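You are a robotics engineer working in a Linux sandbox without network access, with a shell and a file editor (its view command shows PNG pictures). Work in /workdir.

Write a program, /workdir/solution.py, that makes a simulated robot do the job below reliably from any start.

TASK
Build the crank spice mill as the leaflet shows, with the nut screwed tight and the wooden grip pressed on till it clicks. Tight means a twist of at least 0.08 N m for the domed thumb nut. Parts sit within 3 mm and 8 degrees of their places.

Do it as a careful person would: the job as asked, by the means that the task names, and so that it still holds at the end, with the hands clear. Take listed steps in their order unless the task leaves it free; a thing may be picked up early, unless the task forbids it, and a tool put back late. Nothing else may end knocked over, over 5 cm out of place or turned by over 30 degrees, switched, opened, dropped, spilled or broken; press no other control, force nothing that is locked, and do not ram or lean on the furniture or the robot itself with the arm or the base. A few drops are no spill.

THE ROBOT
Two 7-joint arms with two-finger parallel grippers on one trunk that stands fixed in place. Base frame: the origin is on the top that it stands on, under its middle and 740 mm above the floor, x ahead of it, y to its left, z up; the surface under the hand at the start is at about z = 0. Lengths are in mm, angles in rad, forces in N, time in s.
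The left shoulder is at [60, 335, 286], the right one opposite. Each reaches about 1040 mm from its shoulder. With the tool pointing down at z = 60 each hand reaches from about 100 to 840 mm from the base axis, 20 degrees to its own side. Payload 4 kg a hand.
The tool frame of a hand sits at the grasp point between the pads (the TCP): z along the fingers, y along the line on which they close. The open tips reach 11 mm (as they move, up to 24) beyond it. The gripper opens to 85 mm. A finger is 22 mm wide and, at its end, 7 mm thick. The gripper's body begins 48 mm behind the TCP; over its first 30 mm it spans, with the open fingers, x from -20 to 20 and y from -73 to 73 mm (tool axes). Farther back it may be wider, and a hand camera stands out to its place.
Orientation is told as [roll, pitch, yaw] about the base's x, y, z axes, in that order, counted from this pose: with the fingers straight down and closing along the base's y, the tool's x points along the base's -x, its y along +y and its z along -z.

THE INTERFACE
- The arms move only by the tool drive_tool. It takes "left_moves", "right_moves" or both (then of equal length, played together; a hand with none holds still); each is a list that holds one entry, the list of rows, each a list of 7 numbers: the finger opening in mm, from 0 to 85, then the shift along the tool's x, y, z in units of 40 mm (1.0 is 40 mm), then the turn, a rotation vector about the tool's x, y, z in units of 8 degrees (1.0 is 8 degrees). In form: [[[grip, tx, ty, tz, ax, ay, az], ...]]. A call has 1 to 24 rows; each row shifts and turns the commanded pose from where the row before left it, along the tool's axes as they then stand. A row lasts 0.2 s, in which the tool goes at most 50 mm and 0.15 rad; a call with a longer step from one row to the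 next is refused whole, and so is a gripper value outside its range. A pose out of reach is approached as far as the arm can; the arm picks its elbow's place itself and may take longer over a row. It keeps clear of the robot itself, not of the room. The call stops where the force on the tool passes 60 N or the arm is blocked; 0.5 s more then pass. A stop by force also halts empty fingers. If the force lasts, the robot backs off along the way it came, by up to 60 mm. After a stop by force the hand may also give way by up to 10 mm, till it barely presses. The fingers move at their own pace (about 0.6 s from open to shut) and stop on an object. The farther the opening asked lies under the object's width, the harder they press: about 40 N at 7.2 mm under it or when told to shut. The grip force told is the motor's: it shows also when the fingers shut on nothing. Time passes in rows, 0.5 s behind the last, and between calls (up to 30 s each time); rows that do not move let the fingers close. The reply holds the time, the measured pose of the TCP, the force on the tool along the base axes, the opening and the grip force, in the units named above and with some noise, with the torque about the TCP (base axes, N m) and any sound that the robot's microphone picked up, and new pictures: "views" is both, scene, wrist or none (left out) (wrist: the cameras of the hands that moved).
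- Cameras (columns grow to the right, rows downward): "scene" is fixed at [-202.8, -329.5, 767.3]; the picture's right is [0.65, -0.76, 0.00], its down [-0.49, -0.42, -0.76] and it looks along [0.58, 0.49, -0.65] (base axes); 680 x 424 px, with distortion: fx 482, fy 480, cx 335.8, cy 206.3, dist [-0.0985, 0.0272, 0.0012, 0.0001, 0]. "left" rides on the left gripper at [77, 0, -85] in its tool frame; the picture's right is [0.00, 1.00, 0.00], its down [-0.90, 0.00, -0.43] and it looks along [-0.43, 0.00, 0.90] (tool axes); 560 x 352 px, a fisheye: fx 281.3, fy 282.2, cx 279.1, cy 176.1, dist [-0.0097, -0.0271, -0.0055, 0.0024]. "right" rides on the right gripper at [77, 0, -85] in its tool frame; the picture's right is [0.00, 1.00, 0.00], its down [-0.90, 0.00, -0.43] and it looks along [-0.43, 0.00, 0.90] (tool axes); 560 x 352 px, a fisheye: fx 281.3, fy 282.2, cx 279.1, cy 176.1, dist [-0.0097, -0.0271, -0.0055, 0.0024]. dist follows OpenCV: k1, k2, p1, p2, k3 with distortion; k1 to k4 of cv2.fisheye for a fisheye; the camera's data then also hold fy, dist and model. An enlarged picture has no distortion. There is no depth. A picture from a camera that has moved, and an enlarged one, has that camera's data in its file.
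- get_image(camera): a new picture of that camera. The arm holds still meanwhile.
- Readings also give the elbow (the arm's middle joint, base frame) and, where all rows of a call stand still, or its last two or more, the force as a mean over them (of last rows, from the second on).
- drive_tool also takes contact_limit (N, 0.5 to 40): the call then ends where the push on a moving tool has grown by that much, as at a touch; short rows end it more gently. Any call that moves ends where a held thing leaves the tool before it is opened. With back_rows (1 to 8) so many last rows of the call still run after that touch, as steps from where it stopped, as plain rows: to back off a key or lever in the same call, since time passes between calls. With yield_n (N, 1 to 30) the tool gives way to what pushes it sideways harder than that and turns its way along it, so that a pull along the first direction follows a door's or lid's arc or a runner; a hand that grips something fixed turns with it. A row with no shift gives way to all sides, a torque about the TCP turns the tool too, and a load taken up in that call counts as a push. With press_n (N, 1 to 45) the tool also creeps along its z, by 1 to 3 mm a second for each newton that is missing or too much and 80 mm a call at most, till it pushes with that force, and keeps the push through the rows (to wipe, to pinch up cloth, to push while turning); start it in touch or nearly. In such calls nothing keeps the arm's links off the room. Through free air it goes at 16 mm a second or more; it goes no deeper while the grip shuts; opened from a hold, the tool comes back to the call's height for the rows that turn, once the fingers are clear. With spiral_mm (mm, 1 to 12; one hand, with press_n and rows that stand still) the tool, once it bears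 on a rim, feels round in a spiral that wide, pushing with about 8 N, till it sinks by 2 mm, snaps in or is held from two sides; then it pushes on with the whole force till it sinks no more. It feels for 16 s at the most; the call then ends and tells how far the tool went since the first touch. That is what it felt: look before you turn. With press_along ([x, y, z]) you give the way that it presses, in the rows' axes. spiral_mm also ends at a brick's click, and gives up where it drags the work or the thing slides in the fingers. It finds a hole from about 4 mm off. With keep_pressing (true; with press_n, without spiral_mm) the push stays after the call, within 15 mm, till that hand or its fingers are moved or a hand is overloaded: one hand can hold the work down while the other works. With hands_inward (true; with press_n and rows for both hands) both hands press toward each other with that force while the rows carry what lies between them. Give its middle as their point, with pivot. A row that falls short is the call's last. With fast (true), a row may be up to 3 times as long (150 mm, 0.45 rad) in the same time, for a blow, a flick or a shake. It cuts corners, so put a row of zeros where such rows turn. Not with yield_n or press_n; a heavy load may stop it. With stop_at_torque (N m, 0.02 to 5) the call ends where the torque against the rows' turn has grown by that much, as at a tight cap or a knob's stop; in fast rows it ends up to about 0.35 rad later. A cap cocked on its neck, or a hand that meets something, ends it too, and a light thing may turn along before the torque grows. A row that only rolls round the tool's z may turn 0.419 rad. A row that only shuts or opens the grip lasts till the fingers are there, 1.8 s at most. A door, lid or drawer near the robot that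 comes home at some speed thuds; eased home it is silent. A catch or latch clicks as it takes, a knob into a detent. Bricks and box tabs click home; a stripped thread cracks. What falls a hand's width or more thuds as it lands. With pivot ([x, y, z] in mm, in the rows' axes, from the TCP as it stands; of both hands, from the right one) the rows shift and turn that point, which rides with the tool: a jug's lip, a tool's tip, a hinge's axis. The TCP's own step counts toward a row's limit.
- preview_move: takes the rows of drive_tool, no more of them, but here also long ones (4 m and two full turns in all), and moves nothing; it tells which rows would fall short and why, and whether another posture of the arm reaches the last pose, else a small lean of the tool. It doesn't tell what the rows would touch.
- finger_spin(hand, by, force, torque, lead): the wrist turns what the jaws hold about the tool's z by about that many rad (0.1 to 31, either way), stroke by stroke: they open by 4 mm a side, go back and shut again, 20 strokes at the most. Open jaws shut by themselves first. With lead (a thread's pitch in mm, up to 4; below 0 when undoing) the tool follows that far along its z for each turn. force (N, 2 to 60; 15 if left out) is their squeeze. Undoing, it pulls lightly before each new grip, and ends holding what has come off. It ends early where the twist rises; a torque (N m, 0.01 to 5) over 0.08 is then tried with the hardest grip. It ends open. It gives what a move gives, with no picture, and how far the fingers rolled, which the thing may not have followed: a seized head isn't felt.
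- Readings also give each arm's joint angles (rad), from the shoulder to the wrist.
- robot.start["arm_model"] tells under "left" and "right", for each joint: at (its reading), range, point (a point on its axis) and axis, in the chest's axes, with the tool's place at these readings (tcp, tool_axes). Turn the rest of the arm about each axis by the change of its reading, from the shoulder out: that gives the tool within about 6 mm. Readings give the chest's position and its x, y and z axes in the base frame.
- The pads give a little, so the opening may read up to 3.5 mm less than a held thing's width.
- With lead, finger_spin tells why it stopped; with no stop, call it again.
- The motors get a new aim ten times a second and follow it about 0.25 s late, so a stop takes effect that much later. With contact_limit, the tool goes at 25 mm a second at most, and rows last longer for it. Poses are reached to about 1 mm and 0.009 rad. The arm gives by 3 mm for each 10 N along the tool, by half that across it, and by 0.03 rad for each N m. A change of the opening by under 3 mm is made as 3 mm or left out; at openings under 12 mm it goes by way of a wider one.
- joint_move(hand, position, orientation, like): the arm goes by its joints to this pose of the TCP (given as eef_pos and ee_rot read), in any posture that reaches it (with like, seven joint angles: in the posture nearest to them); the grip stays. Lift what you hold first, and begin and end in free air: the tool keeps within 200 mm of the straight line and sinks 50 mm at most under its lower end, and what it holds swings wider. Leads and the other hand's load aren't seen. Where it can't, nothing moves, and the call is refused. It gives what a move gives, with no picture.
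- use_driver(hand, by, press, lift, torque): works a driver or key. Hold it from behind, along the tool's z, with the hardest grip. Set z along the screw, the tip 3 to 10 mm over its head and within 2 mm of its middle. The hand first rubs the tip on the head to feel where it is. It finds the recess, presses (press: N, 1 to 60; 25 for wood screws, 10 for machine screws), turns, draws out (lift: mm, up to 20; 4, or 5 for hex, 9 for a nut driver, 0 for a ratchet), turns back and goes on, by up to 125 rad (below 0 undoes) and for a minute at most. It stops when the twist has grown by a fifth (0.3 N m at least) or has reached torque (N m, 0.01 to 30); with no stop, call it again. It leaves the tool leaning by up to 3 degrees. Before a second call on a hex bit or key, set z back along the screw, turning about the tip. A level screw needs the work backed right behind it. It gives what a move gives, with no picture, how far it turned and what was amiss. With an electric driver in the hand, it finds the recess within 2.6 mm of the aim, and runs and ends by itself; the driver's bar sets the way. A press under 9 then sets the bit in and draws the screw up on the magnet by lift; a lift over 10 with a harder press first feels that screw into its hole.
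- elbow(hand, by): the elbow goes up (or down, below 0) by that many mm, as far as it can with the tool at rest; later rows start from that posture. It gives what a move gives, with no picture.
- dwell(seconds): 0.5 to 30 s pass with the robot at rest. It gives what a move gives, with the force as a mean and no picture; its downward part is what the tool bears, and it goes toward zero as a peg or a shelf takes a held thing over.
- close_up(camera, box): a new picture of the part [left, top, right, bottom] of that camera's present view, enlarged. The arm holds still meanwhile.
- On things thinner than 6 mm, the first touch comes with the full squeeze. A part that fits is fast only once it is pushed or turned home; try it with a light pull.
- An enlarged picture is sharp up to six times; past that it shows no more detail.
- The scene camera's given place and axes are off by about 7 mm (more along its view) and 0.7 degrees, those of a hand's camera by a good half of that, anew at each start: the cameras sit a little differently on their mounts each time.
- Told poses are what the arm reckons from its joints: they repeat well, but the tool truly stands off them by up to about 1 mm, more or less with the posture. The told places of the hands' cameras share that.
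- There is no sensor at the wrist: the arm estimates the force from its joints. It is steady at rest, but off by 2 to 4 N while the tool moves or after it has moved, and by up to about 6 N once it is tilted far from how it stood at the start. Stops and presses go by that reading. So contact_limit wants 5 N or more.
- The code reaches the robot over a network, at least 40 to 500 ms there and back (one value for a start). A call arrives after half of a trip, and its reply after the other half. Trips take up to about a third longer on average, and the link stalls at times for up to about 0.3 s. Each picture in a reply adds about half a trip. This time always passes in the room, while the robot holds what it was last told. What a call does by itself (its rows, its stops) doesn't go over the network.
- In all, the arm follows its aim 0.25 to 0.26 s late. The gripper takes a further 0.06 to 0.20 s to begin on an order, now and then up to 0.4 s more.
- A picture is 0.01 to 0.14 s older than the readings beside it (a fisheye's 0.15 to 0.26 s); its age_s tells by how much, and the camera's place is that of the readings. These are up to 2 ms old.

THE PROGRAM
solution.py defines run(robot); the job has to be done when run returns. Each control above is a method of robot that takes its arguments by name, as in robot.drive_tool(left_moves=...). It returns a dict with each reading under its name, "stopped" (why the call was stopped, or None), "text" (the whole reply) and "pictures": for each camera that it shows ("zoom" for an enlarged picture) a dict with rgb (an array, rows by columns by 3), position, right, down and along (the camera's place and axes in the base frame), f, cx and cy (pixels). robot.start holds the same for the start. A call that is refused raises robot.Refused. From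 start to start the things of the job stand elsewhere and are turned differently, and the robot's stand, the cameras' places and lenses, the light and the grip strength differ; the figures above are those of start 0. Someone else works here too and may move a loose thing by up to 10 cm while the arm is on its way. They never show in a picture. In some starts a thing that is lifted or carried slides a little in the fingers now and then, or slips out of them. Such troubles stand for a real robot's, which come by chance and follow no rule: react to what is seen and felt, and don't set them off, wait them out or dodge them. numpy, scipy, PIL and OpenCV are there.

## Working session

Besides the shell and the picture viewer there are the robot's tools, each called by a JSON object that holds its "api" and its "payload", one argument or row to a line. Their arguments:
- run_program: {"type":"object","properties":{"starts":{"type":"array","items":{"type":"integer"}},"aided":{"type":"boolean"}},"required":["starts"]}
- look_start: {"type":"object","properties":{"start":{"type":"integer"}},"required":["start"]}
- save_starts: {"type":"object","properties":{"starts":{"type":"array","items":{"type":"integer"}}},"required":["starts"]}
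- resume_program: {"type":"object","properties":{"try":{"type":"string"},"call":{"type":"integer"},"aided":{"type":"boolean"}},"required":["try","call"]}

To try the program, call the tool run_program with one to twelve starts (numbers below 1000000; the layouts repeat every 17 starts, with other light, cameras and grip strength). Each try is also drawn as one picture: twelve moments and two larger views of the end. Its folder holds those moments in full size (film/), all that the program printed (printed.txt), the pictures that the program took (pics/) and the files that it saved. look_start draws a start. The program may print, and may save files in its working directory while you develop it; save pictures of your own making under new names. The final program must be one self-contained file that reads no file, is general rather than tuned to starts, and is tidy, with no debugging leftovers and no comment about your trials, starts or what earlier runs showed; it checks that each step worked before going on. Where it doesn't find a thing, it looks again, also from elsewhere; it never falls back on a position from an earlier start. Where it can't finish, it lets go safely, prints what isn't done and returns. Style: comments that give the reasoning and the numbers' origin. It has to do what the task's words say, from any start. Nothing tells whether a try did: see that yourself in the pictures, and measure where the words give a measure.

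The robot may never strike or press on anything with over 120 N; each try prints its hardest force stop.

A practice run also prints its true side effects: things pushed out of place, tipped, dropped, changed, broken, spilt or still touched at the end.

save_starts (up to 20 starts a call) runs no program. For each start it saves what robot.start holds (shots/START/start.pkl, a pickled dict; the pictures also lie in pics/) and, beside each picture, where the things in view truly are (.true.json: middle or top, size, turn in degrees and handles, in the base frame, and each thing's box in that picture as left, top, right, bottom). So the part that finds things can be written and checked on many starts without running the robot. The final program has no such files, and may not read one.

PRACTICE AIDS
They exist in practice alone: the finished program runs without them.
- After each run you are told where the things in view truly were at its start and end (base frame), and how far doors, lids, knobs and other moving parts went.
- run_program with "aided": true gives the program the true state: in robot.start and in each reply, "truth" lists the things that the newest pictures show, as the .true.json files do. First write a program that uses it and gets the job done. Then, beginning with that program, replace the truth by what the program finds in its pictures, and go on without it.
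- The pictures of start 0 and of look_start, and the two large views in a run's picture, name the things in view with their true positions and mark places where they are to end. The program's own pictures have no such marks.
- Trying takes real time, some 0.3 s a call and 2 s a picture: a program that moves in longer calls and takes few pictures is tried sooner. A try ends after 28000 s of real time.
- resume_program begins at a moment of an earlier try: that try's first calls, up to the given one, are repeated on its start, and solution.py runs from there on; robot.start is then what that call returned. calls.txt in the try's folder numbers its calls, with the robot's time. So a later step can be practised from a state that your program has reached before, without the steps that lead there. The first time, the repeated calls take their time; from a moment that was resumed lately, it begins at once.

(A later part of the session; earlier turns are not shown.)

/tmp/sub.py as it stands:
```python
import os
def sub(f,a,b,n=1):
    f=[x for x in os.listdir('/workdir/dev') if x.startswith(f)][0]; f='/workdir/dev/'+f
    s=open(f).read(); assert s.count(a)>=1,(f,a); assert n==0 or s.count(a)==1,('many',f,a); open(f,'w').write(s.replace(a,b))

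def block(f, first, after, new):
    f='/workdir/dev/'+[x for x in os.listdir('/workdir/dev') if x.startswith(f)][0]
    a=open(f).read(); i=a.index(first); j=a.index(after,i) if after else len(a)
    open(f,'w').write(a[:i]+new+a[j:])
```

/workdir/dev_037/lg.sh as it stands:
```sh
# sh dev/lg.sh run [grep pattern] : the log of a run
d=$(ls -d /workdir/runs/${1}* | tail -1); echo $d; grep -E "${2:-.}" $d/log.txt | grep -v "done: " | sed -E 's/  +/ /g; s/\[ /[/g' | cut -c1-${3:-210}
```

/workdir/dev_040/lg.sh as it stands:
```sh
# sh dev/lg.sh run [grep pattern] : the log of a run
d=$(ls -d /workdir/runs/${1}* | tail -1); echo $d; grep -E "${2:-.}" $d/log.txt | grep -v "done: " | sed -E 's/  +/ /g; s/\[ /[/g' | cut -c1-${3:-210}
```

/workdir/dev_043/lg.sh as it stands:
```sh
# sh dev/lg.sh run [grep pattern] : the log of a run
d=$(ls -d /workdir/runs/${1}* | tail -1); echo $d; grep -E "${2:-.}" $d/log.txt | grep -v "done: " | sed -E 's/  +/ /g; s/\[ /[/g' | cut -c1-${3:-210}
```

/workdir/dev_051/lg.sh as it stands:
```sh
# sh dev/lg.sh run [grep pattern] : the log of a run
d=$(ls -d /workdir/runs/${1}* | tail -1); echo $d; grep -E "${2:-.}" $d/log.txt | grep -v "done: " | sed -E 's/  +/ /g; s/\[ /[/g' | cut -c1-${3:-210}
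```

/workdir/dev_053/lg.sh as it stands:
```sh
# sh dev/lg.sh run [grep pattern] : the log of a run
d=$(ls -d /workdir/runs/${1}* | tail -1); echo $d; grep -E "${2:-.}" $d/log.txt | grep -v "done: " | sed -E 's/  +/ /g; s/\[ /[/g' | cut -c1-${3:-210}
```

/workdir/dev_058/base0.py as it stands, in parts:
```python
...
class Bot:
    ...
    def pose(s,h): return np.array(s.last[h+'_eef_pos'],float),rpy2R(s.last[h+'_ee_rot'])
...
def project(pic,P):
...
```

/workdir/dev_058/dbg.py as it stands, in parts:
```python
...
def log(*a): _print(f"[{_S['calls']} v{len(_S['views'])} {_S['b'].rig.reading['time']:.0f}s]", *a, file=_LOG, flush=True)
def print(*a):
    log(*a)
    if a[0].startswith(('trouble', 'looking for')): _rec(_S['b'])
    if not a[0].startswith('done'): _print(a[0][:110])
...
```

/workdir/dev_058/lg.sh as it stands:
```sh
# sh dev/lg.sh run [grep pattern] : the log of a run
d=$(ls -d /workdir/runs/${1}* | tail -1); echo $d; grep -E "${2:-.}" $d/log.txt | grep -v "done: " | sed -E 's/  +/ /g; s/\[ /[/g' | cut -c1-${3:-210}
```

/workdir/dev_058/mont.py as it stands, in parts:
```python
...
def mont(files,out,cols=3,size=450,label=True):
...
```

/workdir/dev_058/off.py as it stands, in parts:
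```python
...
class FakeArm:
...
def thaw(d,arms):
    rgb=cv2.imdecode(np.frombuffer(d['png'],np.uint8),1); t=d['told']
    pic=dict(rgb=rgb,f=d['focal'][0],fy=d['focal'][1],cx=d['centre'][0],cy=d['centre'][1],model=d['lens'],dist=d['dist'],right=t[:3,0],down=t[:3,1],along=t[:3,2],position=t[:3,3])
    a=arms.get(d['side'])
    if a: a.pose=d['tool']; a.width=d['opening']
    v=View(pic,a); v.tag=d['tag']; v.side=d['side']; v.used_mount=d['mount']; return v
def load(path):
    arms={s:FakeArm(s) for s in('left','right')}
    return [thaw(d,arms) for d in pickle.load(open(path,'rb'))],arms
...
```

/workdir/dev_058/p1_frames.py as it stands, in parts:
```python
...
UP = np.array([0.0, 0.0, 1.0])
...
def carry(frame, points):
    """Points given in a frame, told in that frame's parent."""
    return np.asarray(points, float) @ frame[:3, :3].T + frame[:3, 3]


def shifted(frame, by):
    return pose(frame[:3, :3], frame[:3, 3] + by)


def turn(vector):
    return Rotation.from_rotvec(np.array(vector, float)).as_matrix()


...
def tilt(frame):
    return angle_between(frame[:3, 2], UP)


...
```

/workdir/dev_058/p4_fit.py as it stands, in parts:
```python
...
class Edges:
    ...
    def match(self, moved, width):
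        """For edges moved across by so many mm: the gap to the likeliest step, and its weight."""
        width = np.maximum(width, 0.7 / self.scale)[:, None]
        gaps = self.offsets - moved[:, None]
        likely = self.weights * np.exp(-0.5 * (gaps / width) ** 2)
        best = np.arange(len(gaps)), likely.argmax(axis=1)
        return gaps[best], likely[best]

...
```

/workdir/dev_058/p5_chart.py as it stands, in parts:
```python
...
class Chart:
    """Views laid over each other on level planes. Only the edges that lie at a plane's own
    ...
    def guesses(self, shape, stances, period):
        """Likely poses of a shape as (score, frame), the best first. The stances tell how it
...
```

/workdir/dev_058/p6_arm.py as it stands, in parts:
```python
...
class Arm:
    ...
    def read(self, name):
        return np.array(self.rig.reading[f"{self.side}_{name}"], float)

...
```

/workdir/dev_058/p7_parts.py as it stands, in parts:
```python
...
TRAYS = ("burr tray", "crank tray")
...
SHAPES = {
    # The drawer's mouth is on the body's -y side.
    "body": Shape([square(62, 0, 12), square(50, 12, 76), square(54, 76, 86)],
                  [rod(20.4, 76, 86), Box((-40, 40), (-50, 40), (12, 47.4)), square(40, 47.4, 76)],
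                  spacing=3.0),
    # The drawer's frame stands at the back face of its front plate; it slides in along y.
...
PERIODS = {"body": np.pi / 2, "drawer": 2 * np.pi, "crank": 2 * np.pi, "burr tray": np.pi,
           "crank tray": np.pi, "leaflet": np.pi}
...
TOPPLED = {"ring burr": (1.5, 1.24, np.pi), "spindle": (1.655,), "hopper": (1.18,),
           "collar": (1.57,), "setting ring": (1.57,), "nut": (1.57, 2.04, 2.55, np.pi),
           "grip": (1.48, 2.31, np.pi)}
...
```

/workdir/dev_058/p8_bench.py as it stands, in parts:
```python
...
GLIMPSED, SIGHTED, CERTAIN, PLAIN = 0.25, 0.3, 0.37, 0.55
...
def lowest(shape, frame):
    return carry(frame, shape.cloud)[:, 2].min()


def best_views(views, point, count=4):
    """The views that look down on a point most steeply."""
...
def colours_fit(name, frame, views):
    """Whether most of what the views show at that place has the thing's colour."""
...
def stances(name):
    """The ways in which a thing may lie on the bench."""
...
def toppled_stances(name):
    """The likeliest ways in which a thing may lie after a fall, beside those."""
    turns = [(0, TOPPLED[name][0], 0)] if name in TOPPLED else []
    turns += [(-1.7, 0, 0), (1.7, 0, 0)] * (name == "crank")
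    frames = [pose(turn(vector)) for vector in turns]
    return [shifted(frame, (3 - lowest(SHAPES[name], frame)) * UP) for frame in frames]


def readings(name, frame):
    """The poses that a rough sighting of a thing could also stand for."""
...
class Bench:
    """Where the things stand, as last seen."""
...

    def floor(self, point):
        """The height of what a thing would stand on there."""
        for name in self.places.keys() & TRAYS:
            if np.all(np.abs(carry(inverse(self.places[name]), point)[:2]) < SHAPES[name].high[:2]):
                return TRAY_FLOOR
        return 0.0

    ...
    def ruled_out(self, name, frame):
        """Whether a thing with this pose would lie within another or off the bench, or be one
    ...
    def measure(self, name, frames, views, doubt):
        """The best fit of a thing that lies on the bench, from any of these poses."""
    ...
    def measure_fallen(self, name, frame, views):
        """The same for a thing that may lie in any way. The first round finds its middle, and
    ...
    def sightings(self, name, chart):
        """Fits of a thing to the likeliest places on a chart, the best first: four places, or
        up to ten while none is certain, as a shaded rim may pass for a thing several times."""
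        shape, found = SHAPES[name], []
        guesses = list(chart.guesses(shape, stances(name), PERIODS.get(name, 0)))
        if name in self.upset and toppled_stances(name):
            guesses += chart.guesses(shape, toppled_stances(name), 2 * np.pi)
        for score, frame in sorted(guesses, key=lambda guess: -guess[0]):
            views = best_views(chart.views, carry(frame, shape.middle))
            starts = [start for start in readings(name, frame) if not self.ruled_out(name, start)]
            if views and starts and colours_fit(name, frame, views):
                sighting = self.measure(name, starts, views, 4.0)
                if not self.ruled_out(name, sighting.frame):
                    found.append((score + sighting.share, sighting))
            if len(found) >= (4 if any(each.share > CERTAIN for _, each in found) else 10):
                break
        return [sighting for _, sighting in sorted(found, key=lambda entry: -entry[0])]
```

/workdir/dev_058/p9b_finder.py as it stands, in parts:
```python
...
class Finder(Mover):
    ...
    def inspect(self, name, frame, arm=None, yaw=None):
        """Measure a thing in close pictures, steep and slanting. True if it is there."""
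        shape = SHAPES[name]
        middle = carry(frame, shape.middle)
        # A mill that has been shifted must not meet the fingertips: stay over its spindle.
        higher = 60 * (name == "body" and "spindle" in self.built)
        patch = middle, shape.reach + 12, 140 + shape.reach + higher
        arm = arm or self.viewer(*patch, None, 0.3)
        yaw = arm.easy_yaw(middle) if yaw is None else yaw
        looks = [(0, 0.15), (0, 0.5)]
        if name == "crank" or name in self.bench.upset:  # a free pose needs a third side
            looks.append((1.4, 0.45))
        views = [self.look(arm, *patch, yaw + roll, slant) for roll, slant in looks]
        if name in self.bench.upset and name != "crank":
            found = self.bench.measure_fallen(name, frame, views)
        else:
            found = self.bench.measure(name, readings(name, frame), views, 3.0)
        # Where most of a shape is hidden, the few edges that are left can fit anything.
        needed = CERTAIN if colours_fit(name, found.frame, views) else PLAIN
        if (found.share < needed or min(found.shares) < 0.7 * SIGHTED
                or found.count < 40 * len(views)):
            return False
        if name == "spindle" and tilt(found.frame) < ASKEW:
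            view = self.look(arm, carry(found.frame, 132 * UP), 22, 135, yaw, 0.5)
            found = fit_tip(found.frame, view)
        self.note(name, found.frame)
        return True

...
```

```bash
cd /workdir; for s in 142 144; do echo == $s; sh dev/lg.sh 059_start$s . 170 | sed -n '/DROPPED/,$p' | head -60; done
```

```text
== 142
[215 v58 483s] DROPPED ring burr [223.8 65.7 101.8][-0.1 -0.3 -20.5] TRUE d[-112.7 -19.8 -97.8] yaw 169 tilt 170
[215 v58 483s] trouble: dropped on purpose
[215 v58 483s] at go < cross < travel < put_on < stack < attempt [('left', '[296.4 560. 245.7][180. 0. 44.4]', 85.3), ('right', '[223.8 65.6 142.6][179.8 0.2 84.5]', 0.0)
[215 v58 483s] load ring burr [223.8 65.7 101.8][-0.1 -0.3 -20.5] TRUE d[-112.7 -19.8 -97.8] yaw 169 tilt 170
[220 v60 491s] inspect right body True [0.71 0.61] [403.9 -102.7 0. ][0. 0. -90.7] TRUE d[0.1 0.7 0. ] yaw -91 tilt 0
[229 v63 522s] inspect left ring burr False [0.08 0.06 0.04] [204.8 76.6 19. ][25.6 68.9 11.2] TRUE d[-107.4 -26.6 -4.8] yaw 169 tilt 170
[229 v63 522s] the ring burr is not where it was
[229 v63 522s] seek ring burr
[229 v63 522s] round ring burr [223.8 65.73 0. ] TRUE [111.0, 46.0, 19.0]
[245 v68 576s] inspect left ring burr True [0.55 0.57 0.52] [105.8 49.3 29.5][179.3 0.6 -71.3] TRUE d[5.4 -3.4 4.5] yaw 169 tilt 170
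[245 v68 576s] trouble: no hand can get at the ring burr
[245 v68 576s] at blocker < pick < fetch < put_on < stack < attempt [('left', '[150.6 54.9 96.7][179.8 0.2 0.2]', 85.3), ('right', '[297.2 -560. 245.7][179.9 0. -43.8]', 
[254 v70 604s] inspect right body True [0.68 0.59] [403.9 -102.8 0. ][0. 0. -90.7] TRUE d[0.1 0.8 -0. ] yaw -91 tilt 0
[261 v73 621s] inspect right ring burr True [0.64 0.54 0.64] [105.5 49.4 29. ][-179.9 0.5 134.8] TRUE d[5.4 -3.3 5. ] yaw 169 tilt 170
[261 v73 621s] trouble: no hand can get at the ring burr
[261 v73 621s] at blocker < pick < fetch < put_on < stack < attempt [('left', '[295.6 560. 245.3][179.8 0.2 44. ]', 85.3), ('right', '[148.4 15.4 98.5][180. -0.1 140.8]',
[266 v75 640s] inspect right body True [0.72 0.59] [404.1 -102.5 0. ][0. 0. -90.6] TRUE d[-0.1 0.5 -0. ] yaw -91 tilt 0
[274 v78 658s] inspect right ring burr True [0.64 0.56 0.64] [105.5 49.2 29.1][-180. 0.4 133.6] TRUE d[5.4 -3.1 4.9] yaw 169 tilt 170
[274 v78 658s] grasp ring burr left cost 3.9 [108.7 43.8 23.1][180. 41.6 -59.5] open 59 strain 0.0
[293 v80 704s] held ring burr w 51.9 [0.56] [105.5 49.2 29.6][179.5 2.2 121.1] J [-1.3 0.9 -0. 1.7 0.2 1.2 0.1] TRUE d[0.1 0.2 0.4] yaw 150 tilt 180
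[298 v81 748s] check ring burr 0.58 TRUE d[-0.5 -0.9 -0.3] yaw -57 tilt 88
[300 v81 752s] lower True [138.6 -109.7 25.1][3.2 85.8 33.3] F [1.1 0.7 1.5]
[300 v81 752s] release ring burr [138.6 -109.7 25.1][3.2 85.8 33.3] J [-1.8 1.1 0. 1.4 -0.6 1.4 2.6]
[312 v84 781s] inspect right ring burr False [0.22 0.26 0.15] [132.5 -95.9 18.9][69. 25. 47.5] TRUE d[2.6 -7.3 -0.7] yaw -16 tilt 72
[312 v84 781s] the ring burr is not where it was
[312 v84 781s] seek ring burr
[312 v84 781s] round ring burr [137.04 -110.02 0. ] TRUE [147.0, -111.0, 23.0]
[320 v86 815s] round ring burr [200. -100.64 0. ] TRUE [147.0, -111.0, 23.0]
[333 v91 847s] inspect right ring burr False [0.14 0.14 0.16] [210.3 -322.2 35.3][74.7 -59.6 152.5] TRUE d[-73. 199.9 -14.3] yaw -16 tilt 72
[344 v94 884s] inspect left ring burr False [0.11 0.1 0.11] [226.4 -288.8 16.7][76. 37. -167.9] TRUE d[-74.3 164.1 3.4] yaw -16 tilt 72
[344 v94 884s] round ring burr [200. -100.64 0. ] TRUE [147.0, -111.0, 23.0]
[355 v99 916s] inspect left ring burr False [0.07 0.09 0.06] [196.8 -263.7 34.7][-84.8 -38.1 -132.2] TRUE d[-61.4 162.1 -12.7] yaw -16 tilt 72
[355 v99 916s] round ring burr [200. -220.64 0. ] TRUE [147.0, -111.0, 23.0]
[359 v101 934s] round ring burr [200. 19.36 0. ] TRUE [147.0, -111.0, 23.0]
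== 144
[252 v73 528s] DROPPED ring burr [343.3 233.5 101.7][-0.2 0.3 -61.3] TRUE d[-81.4 -39.4 -101.7] yaw 109 tilt 180
[252 v73 528s] trouble: dropped on purpose
[252 v73 528s] at go < cross < travel < put_on < stack < attempt [('left', '[346.6 231.6 145.2][180. 26.1 -31.3]', 0.0), ('right', '[389.7 -307.9 245.3][-179.9 0.3 3.9]',
[252 v73 528s] load ring burr [343.3 233.5 101.7][-0.2 0.3 -61.3] TRUE d[-81.4 -39.4 -101.7] yaw 109 tilt 180
[257 v75 535s] inspect left body True [0.63 0.65] [401.4 169.4 0. ][0. 0. -90.4] TRUE d[0.6 -0.4 0. ] yaw -90 tilt 0
[263 v78 548s] inspect left ring burr False [0.1 0.13 0.09] [346.8 233.8 33. ][-19.6 63.7 -78.4] TRUE d[-92.3 -28.4 -24.3] yaw 109 tilt 180
[263 v78 548s] the ring burr is not where it was
[263 v78 548s] seek ring burr
[263 v78 548s] round ring burr [343.34 233.47 0. ] TRUE [262.0, 194.0, 15.0]
[279 v83 597s] inspect left ring burr False [0.1 0.13 0.06] [469.7 285.5 18.9][-1.6 71. 89.3] TRUE d[-207.4 -105.7 -8.7] yaw 109 tilt 180
[285 v86 618s] inspect left ring burr False [0.09 0.1 0.05] [461.2 284.9 18.9][-1.3 71. 89.8] TRUE d[-198.9 -105.1 -8.7] yaw 109 tilt 180
[285 v86 618s] round ring burr [401.42 169.38 0. ] TRUE [262.0, 194.0, 15.0]
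[290 v88 639s] round ring burr [200. 292.57 0. ] TRUE [262.0, 194.0, 15.0]
[307 v93 682s] inspect left ring burr False [0.07 0.1 0.07] [416.9 285.7 18.9][-1.8 71. 91.2] TRUE d[-154.1 -105.9 -8.7] yaw 109 tilt 180
[307 v93 682s] round ring burr [200. 172.57 0. ] TRUE [262.0, 194.0, 15.0]
[320 v98 719s] inspect right ring burr True [0.66 0.52 0.59] [261.4 194.7 29.6][179.9 -0.5 -35.4] TRUE d[0.5 -0.6 0.4] yaw 109 tilt 180
[320 v98 719s] grasp ring burr left cost 3.9 [260.3 188.5 23. ][-180. 42.5 -100.8] open 67 strain 0.0
[335 v100 759s] held ring burr w 52.1 [0.64] [261.4 194. 29.9][179.9 0.7 79.2] J [-1.1 0.9 0.1 2.1 -0.6 0.9 -0.1] TRUE d[0.6 0.2 0.1] yaw 109 tilt 180
[338 v101 779s] check ring burr 0.69 TRUE d[0.3 0.8 -0.1] yaw 109 tilt 180
[340 v101 784s] lower False [209.8 169.7 29.5][179.9 0.6 79.3] F [0.1 0.8 2.3]
[340 v101 784s] release ring burr [209.8 169.7 29.5][179.9 0.6 79.3] J [-1.2 0.9 0.1 2.1 -0.5 1. -0. ]
[349 v104 798s] inspect left ring burr True [0.65 0.55 0.47] [210.1 169.6 28.9][-179.8 -0.8 71.7] TRUE d[-0.1 0.2 1.1] yaw 109 tilt 180
[349 v104 798s] grasp ring burr right cost 6.5 [210.1 169.8 26.2][-180. 0. 85.] open 67.00000000000001 strain 0.0
[363 v106 830s] held ring burr w 51.6 [0.62] [209.9 170.1 29.6][-179.9 -0.8 -97.1] J [1.3 0.8 0. 1.6 -0. 0.7 0.2] TRUE d[0.1 0.1 0.4] yaw 109 tilt 180
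[366 v107 850s] check ring burr 0.62 TRUE d[0. 0.2 0.2] yaw 139 tilt 180
[368 v107 855s] lower False [150.5 139.8 29.7][-180. -0.7 -67.1] F [0.1 -0.7 -0.8]
[368 v107 855s] release ring burr [150.5 139.8 29.7][-180. -0.7 -67.1] J [1.3 0.8 -0.1 1.7 0.1 0.6 0.6]
[376 v110 870s] inspect right ring burr True [0.64 0.5 0.54] [150.8 140. 29.6][-179.9 -0.5 -92.1] TRUE d[0.1 0.1 0.4] yaw 139 tilt 180
[376 v110 870s] grasp ring burr left cost 3.9 [152. 133.8 23. ][-180. 41.8 -79.5] open 67 strain 0.0
[391 v112 907s] held ring burr w 51.1 [0.66] [151.4 139.3 29.9][179.9 0.2 100.4] J [-1.2 0.9 0.1 1.9 -0.2 1. 0. ] TRUE d[-0.5 0.8 0.1] yaw 139 tilt 180
[394 v113 928s] check ring burr 0.65 TRUE d[0. 0.7 0.1] yaw 109 tilt 180
[396 v113 933s] lower False [210.9 169.3 30. ][-179.9 0.4 70.4] F [0.6 1.5 -0.8]
[396 v113 933s] release ring burr [210.9 169.3 30. ][-179.9 0.4 70.4] J [-1.3 0.9 0.1 2.1 -0.5 0.9 -0.1]
[405 v116 955s] inspect left ring burr True [0.63 0.52 0.47] [210.5 169.5 28.9][179.8 -0.5 82.3] TRUE d[0.4 0.4 1.1] yaw 109 tilt 180
[405 v116 955s] grasp ring burr left cost 3.9 [210. 163.2 23. ][-180. 42.5 -95.4] open 67 strain 0.0
[416 v118 978s] held ring burr w 51.6 [0.71] [210.4 168.6 30. ][179.9 0.1 84.4] J [-1.2 0.9 0.1 2. -0.4 1. -0.1] TRUE d[-0.4 0.4 -0. ] yaw 109 tilt 180
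[420 v119 1004s] check ring burr 0.64 TRUE d[-0.9 0.3 0.1] yaw -131 tilt 180
[422 v119 1009s] lower False [150.1 79.2 29.9][-180. 0.1 -155.6] F [0.1 1.2 1. ]
[422 v119 1009s] release ring burr [150.1 79.2 29.9][-180. 0.1 -155.6] J [-0.5 0.8 -0. 2.3 0.9 0.8 0. ]
[424 v119 1012s] trouble: the ring burr can't be taken in a way that suits its place
[424 v119 1012s] at fetch < put_on < stack < attempt [('left', '[182.9 94.1 55.6][179.9 42.3 24.4]', 63.1), ('right', '[389.2 -307.9 244.6][-179.7 0. 4.3]', 85.2)]
[431 v121 1022s] inspect left body True [0.6 0.66] [401.7 169.1 0. ][0. 0. -90.4] TRUE d[0.3 -0.1 0. ] yaw -90 tilt 0
[440 v124 1043s] inspect left ring burr True [0.62 0.52 0.5 ] [149.8 79.1 29. ][-179.4 -0.7 179.4] TRUE d[-0.6 0.1 1. ] yaw -131 tilt 180
[440 v124 1043s] grasp ring burr right cost 6.5 [149.5 78.9 26.3][-180. 0. 129.] open 67.16436194777705 strain 0.0
[455 v126 1081s] held ring burr w 51.1 [0.6] [149.3 79.3 29.6][179.2 -0.3 35.2] J [1.3 0.7 -0.1 2. 0.2 0.5 0.8] TRUE d[-0.4 -0.2 0.4] yaw -131 tilt 180
[458 v127 1103s] check ring burr 0.59 TRUE d[0. 0. 0.5] yaw 139 tilt 180
[460 v127 1108s] lower False [209.9 168.8 29.7][179.1 -0.2 -54.7] F [-0.3 0. -0.7]
[460 v127 1108s] release ring burr [209.9 168.8 29.7][179.1 -0.2 -54.7] J [1.4 0.8 0.3 1.6 -0.3 0.8 -0.4]
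[469 v130 1124s] inspect right ring burr True [0.68 0.53 0.55] [210.2 169. 29.7][-180. 0.5 43.1] TRUE d[-0.1 0.1 0.3] yaw 139 tilt 180
[469 v130 1124s] grasp ring burr left cost 3.9 [208.4 162.9 23. ][180. 42.5 -107.1] open 67 strain 0.0
[483 v132 1159s] held ring burr w 51.6 [0.68] [209.9 168.1 29.8][-179.8 0.1 73.3] J [-1.2 0.9 0.1 2.1 -0.5 1. -0. ] TRUE d[0.2 0.9 0.2] yaw 139 tilt 180
[487 v133 1184s] check ring burr 0.62 TRUE d[-0.8 0.4 -0.1] yaw -101 tilt 180
[489 v133 1189s] lower False [150.9 79.2 29.9][-179.6 0.1 -166.7] F [0.3 0.6 -0.3]
[489 v133 1189s] release ring burr [150.9 79.2 29.9][-179.6 0.1 -166.7] J [-0.6 0.9 -0. 2.2 0.7 0.8 0.1]
[498 v136 1205s] inspect left ring burr True [0.55 0.51 0.48] [150.2 78.8 28.9][-179.5 -0.6 151.2] TRUE d[-0. 0.2 1.1] yaw -101 tilt 180
[498 v136 1205s] grasp ring burr right cost 6.5 [149.9 78.8 26.1][180. 0. 102.4] open 67.14859763730058 strain 0.0
[509 v138 1234s] held ring burr w 51.6 [0.62] [149.7 78.8 29.6][179.2 -0. 16.7] J [1.2 0.7 -0.2 1.9 0.2 0.5 0.2] TRUE d[0.2 0.4 0.4] yaw -101 tilt 180
[512 v139 1256s] check ring burr 0.6 TRUE d[0.6 -0.6 1. ] yaw 169 tilt 180
[514 v139 1261s] lower False [150.1 138.9 29.6][179.4 -0.2 -73.7] F [-0.4 -0.1 -0.5]
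[514 v139 1261s] release ring burr [150.1 138.9 29.6][179.4 -0.2 -73.7] J [1.5 0.8 0.2 1.7 -0.2 0.6 -1. ]
```

```bash
cd /workdir; ls runs | tail -60 | tr '\n' ' '; echo; grep -l "round .*TRUE" runs/*/log.txt | wc -l; grep -H "round .*TRUE" runs/*/log.txt | awk -F: '{print $1}' | uniq -c; du -sh runs; df -h /workdir | tail -1
```

```text
042_start111 042_start5 042_start8 043_start126 043_start127 043_start128 043_start129 043_start130 043_start131 043_start132 043_start133 043_start134 043_start135 043_start136 043_start137 044_start130 044_start132 044_start135 045_start130 046_start135 047_start135 048_start135 049_start130 050_start130 051_start135 052_start138 052_start139 052_start140 052_start141 052_start142 052_start143 052_start144 052_start145 052_start146 052_start147 052_start148 052_start149 053_start148 054_start150 054_start151 054_start152 054_start153 054_start154 054_start155 054_start156 054_start157 054_start158 054_start159 054_start160 054_start161 055_start160 056_start160 057_start160 058_start160 059_start138 059_start140 059_start142 059_start144 059_start147 059_start153 
24
      1 runs/030_start54/log.txt
      1 runs/030_start58/log.txt
      1 runs/030_start62/log.txt
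      5 runs/031_start68/log.txt
      2 runs/031_start72/log.txt
      5 runs/031_start73/log.txt
      4 runs/031_start74/log.txt
      5 runs/031_start75/log.txt
      2 runs/031_start77/log.txt
      2 runs/031_start78/log.txt
      1 runs/031_start80/log.txt
     11 runs/035_start82/log.txt
     24 runs/035_start84/log.txt
     29 runs/035_start90/log.txt
      3 runs/036_start90/log.txt
      2 runs/039_start108/log.txt
      1 runs/042_start5/log.txt
      1 runs/056_start160/log.txt
      6 runs/059_start138/log.txt
      1 runs/059_start140/log.txt
      6 runs/059_start142/log.txt
      5 runs/059_start144/log.txt
      3 runs/059_start147/log.txt
      2 runs/059_start153/log.txt
7.6G	runs
/dev/vda        252G  9.1G   73G  12% /
```

```bash
cd /workdir; cat > /tmp/rounds.py <<'E'
"""collect the seek rounds with known truth -> /tmp/rounds.pkl"""
exec(open('/workdir/dev/off.py').read())
import re
out=[]
for lg in sorted(glob.glob('/workdir/runs/*/log.txt')):
    run=os.path.dirname(lg); D=None
    for l in open(lg):
        m=re.match(r'\[\d+ v(\d+) \d+s\] round ([a-z ]+) \[(.*?)\] +TRUE \[(.*?)\]',l)
        if not m: continue
        j,name=int(m[1]),m[2]; spot=np.array(m[3].split(),float); true=np.array(m[4].split(','),float)
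        if np.abs(true-spot)[:2].max()>215 or name=='body': continue
        if D is None:
            try: D=pickle.load(open(run+'/D.pkl','rb'))
            except Exception as e: break
        if j+1>=len(D) or D[j]['tag']!='overlook' or D[j+1]['tag']!='overlook' or 'places' not in D[j+1]: continue
        out.append(dict(run=os.path.basename(run),j=j,name=name,spot=spot,true=true,D=D[j:j+2]))
        print(out[-1]['run'],j,name,spot,true)
pickle.dump(out,open('/tmp/rounds.pkl','wb'))
E
OMP_NUM_THREADS=1 python3 /tmp/rounds.py
```

```text
031_start68 72 spindle [435.25 302.55   0.  ] [437. 254.  57.]
031_start68 80 spindle [440.   400.01   0.  ] [437. 254.  57.]
031_start68 82 spindle [403.76 170.29   0.  ] [437. 254.  57.]
031_start74 74 hopper [405.92 182.4    0.  ] [383. 160.  29.]
031_start74 90 cover [ 351.16 -105.71    0.  ] [259.  80.  17.]
031_start74 98 cover [ 402.51 -101.48    0.  ] [259.  80.  17.]
031_start74 100 cover [200.   -99.95   0.  ] [259.  80.  17.]
031_start75 70 ring burr [254.07  76.48   0.  ] [212.  66.  40.]
031_start75 75 ring burr [200.   93.3   0. ] [212.  66.  40.]
031_start75 77 ring burr [200.   93.3   0. ] [212.  66.  40.]
031_start75 79 ring burr [200.  -26.7   0. ] [212.  66.  40.]
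031_start75 87 ring burr [200.  213.3   0. ] [212.  66.  40.]
039_start108 25 drawer [254.62 -82.98   0.  ] [ 275. -111.   20.]
042_start5 36 crank [118.94  13.98  -0.  ] [233.  80.  14.]
056_start160 5 nut [ 399. -149.    0.] [ 286. -215.   15.]
059_start138 59 ring burr [214.04  61.26   0.  ] [166. 109.  15.]
059_start138 96 collar [ 398.17 -231.25    0.  ] [ 399. -305.   13.]
059_start138 113 collar [ 440.   -335.72    0.  ] [ 399. -305.   13.]
059_start138 118 collar [ 371.53 -103.61    0.  ] [ 399. -305.   13.]
059_start138 132 collar [ 200.   -225.72    0.  ] [ 399. -305.   13.]
059_start138 140 collar [ 200.   -105.72    0.  ] [ 399. -305.   13.]
059_start140 182 nut [ 399.72 -181.15    0.  ] [ 537. -190.   11.]
059_start142 63 ring burr [223.8   65.73   0.  ] [111.  46.  19.]
059_start142 84 ring burr [ 137.04 -110.02    0.  ] [ 147. -111.   23.]
059_start142 86 ring burr [ 200.   -100.64    0.  ] [ 147. -111.   23.]
059_start142 94 ring burr [ 200.   -100.64    0.  ] [ 147. -111.   23.]
059_start142 99 ring burr [ 200.   -220.64    0.  ] [ 147. -111.   23.]
059_start142 101 ring burr [200.    19.36   0.  ] [ 147. -111.   23.]
059_start144 50 drawer [266.28 380.18   0.  ] [322. 364.  24.]
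059_start144 78 ring burr [343.34 233.47   0.  ] [262. 194.  15.]
059_start144 86 ring burr [401.42 169.38   0.  ] [262. 194.  15.]
059_start144 88 ring burr [200.   292.57   0.  ] [262. 194.  15.]
059_start144 93 ring burr [200.   172.57   0.  ] [262. 194.  15.]
059_start147 73 ring burr [225.78 338.52   0.  ] [200. 390.  19.]
059_start147 117 collar [380.   -30.72   0.  ] [ 350. -133.   35.]
059_start147 158 nut [ 358.57 -160.71    0.  ] [ 352. -198.   14.]
059_start153 97 collar [366.73  25.1    0.  ] [310.  41.  10.]
059_start153 108 collar [367.21 126.49   0.  ] [363. 119.  92.]
```

```bash
cd /workdir; cat > /tmp/rt.py <<'E'
exec(open('/workdir/dev/off.py').read())
R=pickle.load(open('/tmp/rounds.pkl','rb'))
part=int(sys.argv[1]); 
for r in R[part::2]:
    name=r['name']
    if name in('drawer',): continue
    arms={s:FakeArm(s) for s in('left','right')}
    V=[thaw(d,arms) for d in r['D']]; V[0].arm.mount=r['D'][0]['mount']
    b=Bench(); b.places=dict(r['D'][1]['places']); b.upset.add(name); spot=r['spot']; sh=SHAPES[name]
    known=[carry(f,SHAPES[o].cloud) for o,f in b.places.items() if o not in(name,*TRAYS)]
    t=time.time()
    ch=Chart(V,spot[:2]-230,spot[:2]+230,0.,known)
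    S=b.sightings(name,ch)
    d=[np.hypot(*(carry(s.frame,sh.middle)-r['true'])[:2]) for s in S]
    k=next((k for k,x in enumerate(d) if x<15),None)
    print(r['run'],r['j'],name,'off',int(np.hypot(*(spot-r['true'])[:2])),'views',len(best_views(V,r['true'])),'rank',k,None if k is None else round(S[k].share,2),'others',[round(s.share,2) for j,s in enumerate(S) if j!=k][:2],f'{time.time()-t:.0f}s',flush=True)
E
export OMP_NUM_THREADS=1; (python3 /tmp/rt.py 0 > /tmp/o0 & python3 /tmp/rt.py 1 > /tmp/o1; wait); sort /tmp/o0 /tmp/o1 | tee /tmp/old_rounds
```

```text
031_start68 72 spindle off 48 views 2 rank None None others [0.29, 0.25] 1s
031_start68 80 spindle off 146 views 2 rank None None others [0.25, 0.24] 1s
031_start68 82 spindle off 90 views 2 rank None None others [0.32, 0.26] 1s
031_start74 100 cover off 189 views 2 rank 0 0.4 others [0.38, 0.25] 0s
031_start74 74 hopper off 32 views 2 rank 0 0.36 others [0.18, 0.28] 1s
031_start74 90 cover off 207 views 1 rank 0 0.3 others [0.25, 0.19] 0s
031_start74 98 cover off 231 views 0 rank None None others [0.2, 0.22] 0s
031_start75 70 ring burr off 43 views 2 rank None None others [0.36, 0.21] 1s
031_start75 75 ring burr off 29 views 2 rank None None others [0.32, 0.21] 1s
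031_start75 77 ring burr off 29 views 2 rank None None others [0.34, 0.23] 1s
031_start75 79 ring burr off 93 views 2 rank None None others [0.31, 0.33] 1s
031_start75 87 ring burr off 147 views 2 rank None None others [0.22, 0.13] 1s
042_start5 36 crank off 131 views 2 rank 0 0.45 others [0.37, 0.22] 7s
056_start160 5 nut off 130 views 2 rank 0 0.38 others [0.34, 0.37] 0s
059_start138 113 collar off 51 views 2 rank None None others [0.27, 0.24] 1s
059_start138 118 collar off 203 views 2 rank None None others [0.27, 0.26] 1s
059_start138 132 collar off 214 views 1 rank None None others [0.38, 0.34] 0s
059_start138 140 collar off 281 views 1 rank None None others [0.3, 0.3] 0s
059_start138 59 ring burr off 67 views 2 rank 0 0.54 others [0.13, 0.12] 1s
059_start138 96 collar off 73 views 2 rank None None others [0.28, 0.25] 1s
059_start140 182 nut off 137 views 1 rank 0 0.34 others [0.37, 0.44] 0s
059_start142 101 ring burr off 140 views 2 rank None None others [0.23, 0.18] 1s
059_start142 63 ring burr off 114 views 2 rank 0 0.34 others [0.18, 0.14] 1s
059_start142 84 ring burr off 10 views 2 rank None None others [0.22, 0.18] 1s
059_start142 86 ring burr off 54 views 2 rank None None others [0.26, 0.25] 1s
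059_start142 94 ring burr off 54 views 2 rank None None others [0.35, 0.26] 1s
059_start142 99 ring burr off 121 views 2 rank None None others [0.21, 0.19] 1s
059_start144 78 ring burr off 90 views 2 rank None None others [0.38, 0.33] 0s
059_start144 86 ring burr off 141 views 2 rank None None others [0.24, 0.17] 1s
059_start144 88 ring burr off 116 views 2 rank None None others [0.27, 0.16] 1s
059_start144 93 ring burr off 65 views 2 rank 0 0.39 others [0.18, 0.16] 0s
059_start147 117 collar off 106 views 2 rank None None others [0.64, 0.34] 0s
059_start147 158 nut off 37 views 2 rank 0 0.44 others [0.3, 0.3] 0s
059_start147 73 ring burr off 57 views 2 rank 0 0.67 others [0.39, 0.3] 1s
059_start153 108 collar off 8 views 2 rank None None others [0.3, 0.29] 1s
059_start153 97 collar off 58 views 2 rank 0 0.43 others [0.29, 0.28] 0s
```

```bash
cd /workdir; cat > /tmp/rv.py <<'E'
exec(open('/workdir/dev/off.py').read())
R=pickle.load(open('/tmp/rounds.pkl','rb')); ims=[]
want=[('059_start142',84),('059_start144',78),('031_start75',75),('031_start68',72),('059_start147',117),('059_start142',94)]
for w in want:
    r=next(r for r in R if (r['run'],r['j'])==w)
    arms={s:FakeArm(s) for s in('left','right')}
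    V=[thaw(d,arms) for d in r['D']]; V[0].arm.mount=r['D'][0]['mount']
    for v in V:
        q=v.project(r['true']); h=70 if r['name']=='spindle' else 45
        im=cv2.getRectSubPix(np.ascontiguousarray(v.rgb[:,:,::-1]),(2*h,2*h),tuple(map(float,q))); ims.append(cv2.resize(np.uint8(255*(im/255.)**.7),(220,220),interpolation=cv2.INTER_CUBIC))
mont(ims,'/tmp/a.png',4,220)
E
OMP_NUM_THREADS=1 python3 /tmp/rv.py
```

```text
(no output)
```

View /tmp/a.png

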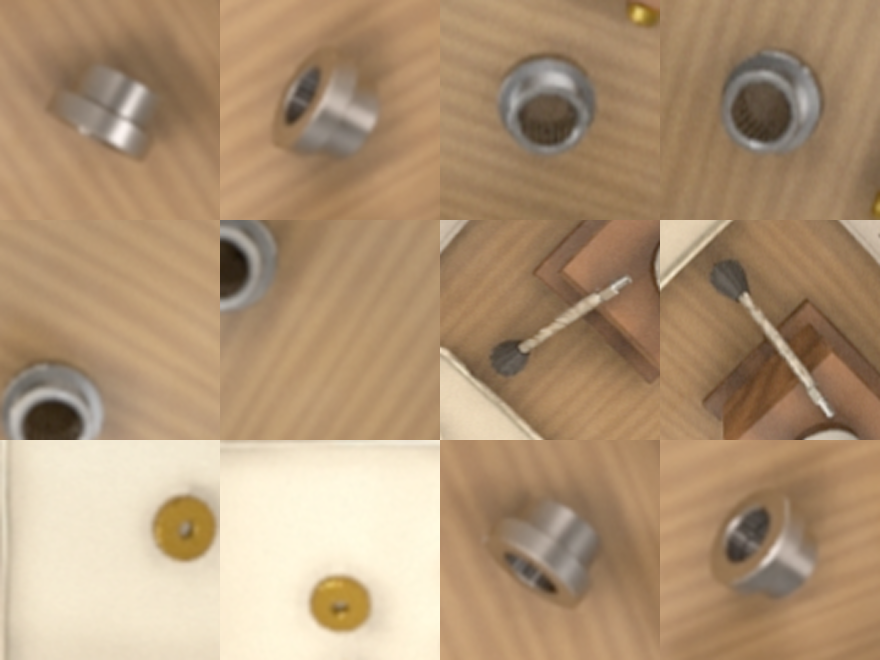

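```bash
cd /workdir; cat > /tmp/rs.py <<'E'
exec(open('/workdir/dev/off.py').read())
R=pickle.load(open('/tmp/rounds.pkl','rb'))
want=[('059_start142',84),('059_start142',86),('059_start142',94),('059_start142',99),('059_start144',78),('059_start144',86),('059_start144',88),('059_start138',96),('059_start138',113)]
for w in want:
    r=next(r for r in R if (r['run'],r['j'])==w); name=r['name']; sh=SHAPES[name]
    arms={s:FakeArm(s) for s in('left','right')}
    V=[thaw(d,arms) for d in r['D']]; V[0].arm.mount=r['D'][0]['mount']
    b=Bench(); b.places=dict(r['D'][1]['places']); b.upset.add(name); spot=r['spot']
    known=[carry(f,SHAPES[o].cloud) for o,f in b.places.items() if o not in(name,*TRAYS)]
    ch=Chart(V,spot[:2]-230,spot[:2]+230,0.,known); print(w,name)
    for lean in (0,*TOPPLED[name]):
        f=pose(turn([0,lean,0])); f=shifted(f,(3-lowest(sh,f))*UP)
        G=list(ch.guesses(sh,[f],2*np.pi if 0<lean<3 else 0))
        for k,(s,f) in enumerate(G):
            if np.hypot(*(carry(f,sh.middle)-r['true'])[:2])<15:
                views=best_views(ch.views,carry(f,sh.middle))
                print('   lean',round(lean,2),'rank',k,round(float(s),2),'top',round(float(G[0][0]),2),'col',colours_fit(name,f,views),'ruled',b.ruled_out(name,f),round(b.measure(name,[f],views,4.).share,2), round(b.measure_fallen(name,f,views).share,2)); break
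E
OMP_NUM_THREADS=1 python3 /tmp/rs.py
```

```text
('059_start142', 84) ring burr
   lean 0 rank 0 0.29 top 0.29 col True ruled False 0.21 0.39
   lean 1.24 rank 16 0.42 top 0.5 col True ruled False 0.36 0.39
   lean 3.14 rank 0 0.25 top 0.25 col True ruled False 0.24 0.26
('059_start142', 86) ring burr
   lean 0 rank 0 0.27 top 0.27 col True ruled False 0.27 0.52
   lean 1.5 rank 125 0.32 top 0.62 col True ruled False 0.29 0.3
   lean 1.24 rank 0 0.46 top 0.46 col True ruled False 0.35 0.52
   lean 3.14 rank 0 0.21 top 0.21 col True ruled False 0.24 0.29
('059_start142', 94) ring burr
   lean 0 rank 0 0.25 top 0.25 col True ruled False 0.26 0.53
   lean 1.5 rank 145 0.32 top 0.62 col True ruled False 0.25 0.53
   lean 1.24 rank 0 0.46 top 0.46 col True ruled False 0.35 0.53
   lean 3.14 rank 0 0.22 top 0.22 col True ruled False 0.23 0.53
('059_start142', 99) ring burr
   lean 0 rank 5 0.26 top 0.32 col True ruled False 0.25 0.34
   lean 1.5 rank 116 0.36 top 0.62 col True ruled False 0.13 0.53
   lean 1.24 rank 3 0.43 top 0.47 col True ruled False 0.39 0.52
   lean 3.14 rank 4 0.25 top 0.33 col True ruled False 0.25 0.53
('059_start144', 78) ring burr
   lean 0 rank 0 0.49 top 0.49 col True ruled False 0.35 0.58
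   lean 1.5 rank 83 0.36 top 0.57 col False ruled False 0.27 0.59
   lean 1.24 rank 48 0.31 top 0.43 col True ruled False 0.31 0.35
   lean 3.14 rank 0 0.63 top 0.63 col True ruled False 0.54 0.58
('059_start144', 86) ring burr
   lean 0 rank 0 0.47 top 0.47 col True ruled False 0.33 0.6
   lean 1.24 rank 92 0.29 top 0.48 col True ruled False 0.3 0.59
   lean 3.14 rank 0 0.64 top 0.64 col True ruled False 0.54 0.58
('059_start144', 88) ring burr
   lean 0 rank 0 0.49 top 0.49 col True ruled False 0.41 0.69
   lean 1.5 rank 125 0.33 top 0.57 col True ruled False 0.25 0.68
   lean 1.24 rank 29 0.32 top 0.44 col True ruled False 0.34 0.68
   lean 3.14 rank 0 0.71 top 0.71 col True ruled False 0.53 0.68
('059_start138', 96) collar
   lean 0 rank 0 0.32 top 0.32 col True ruled False 0.33 0.46
('059_start138', 113) collar
   lean 0 rank 0 0.28 top 0.28 col True ruled False 0.38 0.51
```

```bash
cd /workdir; cat > /tmp/e1.py <<'E'
exec(open('/tmp/sub.py').read())
sub('p8','''    """The likeliest ways in which a thing may lie after a fall, beside those."""
    turns = [(0, TOPPLED[name][0], 0)] if name in TOPPLED else []
''','''    """The ways in which a thing may lie after a fall, beside those; the likeliest first."""
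    turns = [(0, lean, 0) for lean in TOPPLED.get(name, ())]
''')
block('p8','''        guesses = list(chart.guesses(shape, stances(name)''',None,'''        guesses = chart.guesses(shape, stances(name), PERIODS.get(name, 0))
        if name in self.upset:  # the stances take turns, as any rim suits a thing on its side
            others = [chart.guesses(shape, [stance], 2 * np.pi) for stance in toppled_stances(name)]
            guesses = filter(None, itertools.chain(*itertools.zip_longest(guesses, *others)))
        for score, frame in guesses:
            views = best_views(chart.views, carry(frame, shape.middle))
            starts = [start for start in readings(name, frame) if not self.ruled_out(name, start)]
            if views and starts and colours_fit(name, frame, views):
                if self.tumbled(name):
                    score, sighting = 0, self.measure_fallen(name, frame, views)
                else:
                    sighting = self.measure(name, starts, views, 4.0)
                if not self.ruled_out(name, sighting.frame):
                    found.append((score + sighting.share, sighting))
            certain = name not in self.upset and any(each.share > CERTAIN for _, each in found)
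            if len(found) >= (4 if certain else 10):
                break
        return [sighting for _, sighting in sorted(found, key=lambda entry: -entry[0])]

''')
sub('p8','''    def floor(self, point):''','''    def tumbled(self, name):
        """Whether a thing has to be measured in every attitude; the crank's fit is free anyway."""
        return name in self.upset and name != "crank"

    def floor(self, point):''')
sub('p9b','''        if name in self.bench.upset and name != "crank":
''','''        if self.bench.tumbled(name):
''')
E
python3 /tmp/e1.py; sed -i "s/    if name in('drawer',): continue/    if name in('drawer',) or r['run']=='031_start75' or (r['run'],r['j']) in (('059_start147',117),('059_start153',108)): continue/" /tmp/rt.py
export OMP_NUM_THREADS=1; (python3 /tmp/rt.py 0 > /tmp/o0 & python3 /tmp/rt.py 1 > /tmp/o1; wait); sort /tmp/o0 /tmp/o1
```

```text
031_start68 72 spindle off 48 views 2 rank None None others [0.3, 0.29] 22s
031_start68 80 spindle off 146 views 2 rank None None others [0.28, 0.28] 25s
031_start68 82 spindle off 90 views 2 rank None None others [0.34, 0.32] 25s
031_start74 100 cover off 189 views 2 rank 0 0.52 others [0.38, 0.28] 19s
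031_start74 74 hopper off 32 views 2 rank 0 0.45 others [0.25, 0.24] 21s
031_start74 90 cover off 207 views 1 rank 0 0.48 others [0.28, 0.22] 16s
031_start74 98 cover off 231 views 0 rank None None others [0.29, 0.28] 14s
042_start5 36 crank off 131 views 2 rank 0 0.44 others [0.4, 0.27] 12s
056_start160 5 nut off 130 views 2 rank 0 0.56 others [0.51, 0.5] 29s
059_start138 113 collar off 51 views 2 rank 0 0.51 others [0.47, 0.35] 17s
059_start138 118 collar off 203 views 2 rank 0 0.47 others [0.46, 0.32] 18s
059_start138 132 collar off 214 views 1 rank 0 0.66 others [0.66, 0.55] 14s
059_start138 140 collar off 281 views 1 rank 0 0.59 others [0.48, 0.39] 15s
059_start138 59 ring burr off 67 views 2 rank 0 0.55 others [0.54, 0.3] 28s
059_start138 96 collar off 73 views 2 rank 1 0.46 others [0.49, 0.39] 17s
059_start140 182 nut off 137 views 1 rank 0 0.64 others [0.57, 0.57] 22s
059_start142 101 ring burr off 140 views 2 rank 0 0.56 others [0.55, 0.38] 27s
059_start142 63 ring burr off 114 views 2 rank 0 0.59 others [0.58, 0.36] 29s
059_start142 84 ring burr off 10 views 2 rank 0 0.39 others [0.39, 0.32] 31s
059_start142 86 ring burr off 54 views 2 rank 0 0.52 others [0.52, 0.52] 32s
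059_start142 94 ring burr off 54 views 2 rank 0 0.53 others [0.53, 0.53] 30s
059_start142 99 ring burr off 121 views 2 rank 0 0.52 others [0.52, 0.29] 31s
059_start144 78 ring burr off 90 views 2 rank 0 0.6 others [0.6, 0.58] 35s
059_start144 86 ring burr off 141 views 2 rank 0 0.6 others [0.6, 0.59] 32s
059_start144 88 ring burr off 116 views 2 rank 0 0.69 others [0.68, 0.39] 27s
059_start144 93 ring burr off 65 views 2 rank 0 0.64 others [0.63, 0.34] 37s
059_start147 158 nut off 37 views 2 rank 0 0.74 others [0.73, 0.49] 22s
059_start147 73 ring burr off 57 views 2 rank 0 0.67 others [0.66, 0.51] 38s
059_start153 97 collar off 58 views 2 rank 0 0.43 others [0.36, 0.31] 17s
```

```bash
cd /workdir; cat > /tmp/e2.py <<'E'
exec(open('/tmp/sub.py').read())
sub('p8','''            views = best_views(chart.views, carry(frame, shape.middle))
            starts = [start for start in readings(name, frame) if not self.ruled_out(name, start)]
            if views and starts and colours_fit(name, frame, views):
''','''            middle = carry(frame, shape.middle)
            if any(each.share > PLAIN and math.dist(carry(each.frame, shape.middle), middle) < 10
                   for _, each in found):
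                continue
            views = best_views(chart.views, middle)
            starts = [start for start in readings(name, frame) if not self.ruled_out(name, start)]
            if views and starts and colours_fit(name, frame, views):
''') if 0 else None
E
sed -n 1,30p dev/p1_frames.py; sh dev/lg.sh 031_start68 'DROPPED|round' 200 | head -3
cat > /tmp/sp.py <<'E'
exec(open('/workdir/dev/off.py').read())
R=pickle.load(open('/tmp/rounds.pkl','rb'))
TOPPLED['spindle']=(1.655,float(sys.argv[1]))
for r in R[:3]:
    name=r['name']
    arms={s:FakeArm(s) for s in('left','right')}
    V=[thaw(d,arms) for d in r['D']]; V[0].arm.mount=r['D'][0]['mount']
    b=Bench(); b.places=dict(r['D'][1]['places']); b.upset.add(name); spot=r['spot']; sh=SHAPES[name]
    known=[carry(f,SHAPES[o].cloud) for o,f in b.places.items() if o not in(name,*TRAYS)]
    ch=Chart(V,spot[:2]-230,spot[:2]+230,0.,known)
    print(r['true'],[(round(s.share,2),carry(s.frame,sh.middle).round().tolist(),round(tilt(s.frame),2)) for s in b.sightings(name,ch)[:3]])
E
export OMP_NUM_THREADS=1; (python3 /tmp/sp.py 0.8 > /tmp/o0 & python3 /tmp/sp.py 0.65 > /tmp/o1; wait); cat /tmp/o0 /tmp/o1
```

```text
"""Build the crank spice mill with two arms.

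Every thing on the bench is modelled as a few boxes and turned solids, and is found and measured
by fitting that model's edges to pictures from the hands' cameras. These are first calibrated on
the mill's body. The body is then turned so that its mouth faces the robot, and the parts go on
in the leaflet's order: drawer, ring burr, spindle, hopper, cover, collar, setting ring, crank,
nut and grip. Each part is measured before it is taken, again in the fingers, and against what it
goes onto. A step that shows trouble is tried again from a new look at the mill and the part.
"""

import collections
import functools
import itertools

import cv2
import numpy as np
from scipy.spatial.transform import Rotation

# ======================================================================================
# Frames. A pose is a 4 x 4 matrix; lengths are in mm and angles in rad.
# ======================================================================================

UP = np.array([0.0, 0.0, 1.0])
FINGERS_DOWN = np.diag([-1.0, 1.0, -1.0])  # the tool's axes at roll = pitch = yaw = 0


class Trouble(Exception):
    """A step didn't work out. The text says what was seen or felt."""


/workdir/runs/031_start68
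[269 v69 487s] DROPPED spindle [435.3 302.5 126.2][0.1 -0.3 19. ] TRUE d[2.1 -48.3 -142.5] yaw -67 tilt 41
[275 v72 496s] round spindle [435.25 302.55 0. ] TRUE [437.0, 254.0, 57.0]
[437. 254.  57.] [(0.35, [350.0, 503.0, 61.0], np.float64(0.77)), (0.32, [223.0, 350.0, 58.0], np.float64(0.8)), (0.3, [439.0, 290.0, 74.0], np.float64(0.0))]
[437. 254.  57.] [(0.3, [495.0, 523.0, 58.0], np.float64(0.8)), (0.28, [481.0, 334.0, 58.0], np.float64(0.8)), (0.28, [441.0, 290.0, 72.0], np.float64(0.22))]
[437. 254.  57.] [(0.34, [369.0, -23.0, 28.0], np.float64(1.66)), (0.33, [437.0, 253.0, 57.0], np.float64(0.8)), (0.32, [192.0, -0.0, 12.0], np.float64(1.66))]
[437. 254.  57.] [(0.51, [436.0, 251.0, 51.0], np.float64(0.73)), (0.3, [439.0, 290.0, 74.0], np.float64(0.0)), (0.29, [225.0, 348.0, 60.0], np.float64(0.65))]
[437. 254.  57.] [(0.57, [436.0, 250.0, 53.0], np.float64(0.74)), (0.39, [438.0, 289.0, 64.0], np.float64(0.55)), (0.28, [474.0, 327.0, 13.0], np.float64(1.66))]
[437. 254.  57.] [(0.45, [438.0, 254.0, 56.0], np.float64(0.69)), (0.41, [372.0, -20.0, 71.0], np.float64(0.65)), (0.32, [192.0, -0.0, 12.0], np.float64(1.66))]
```

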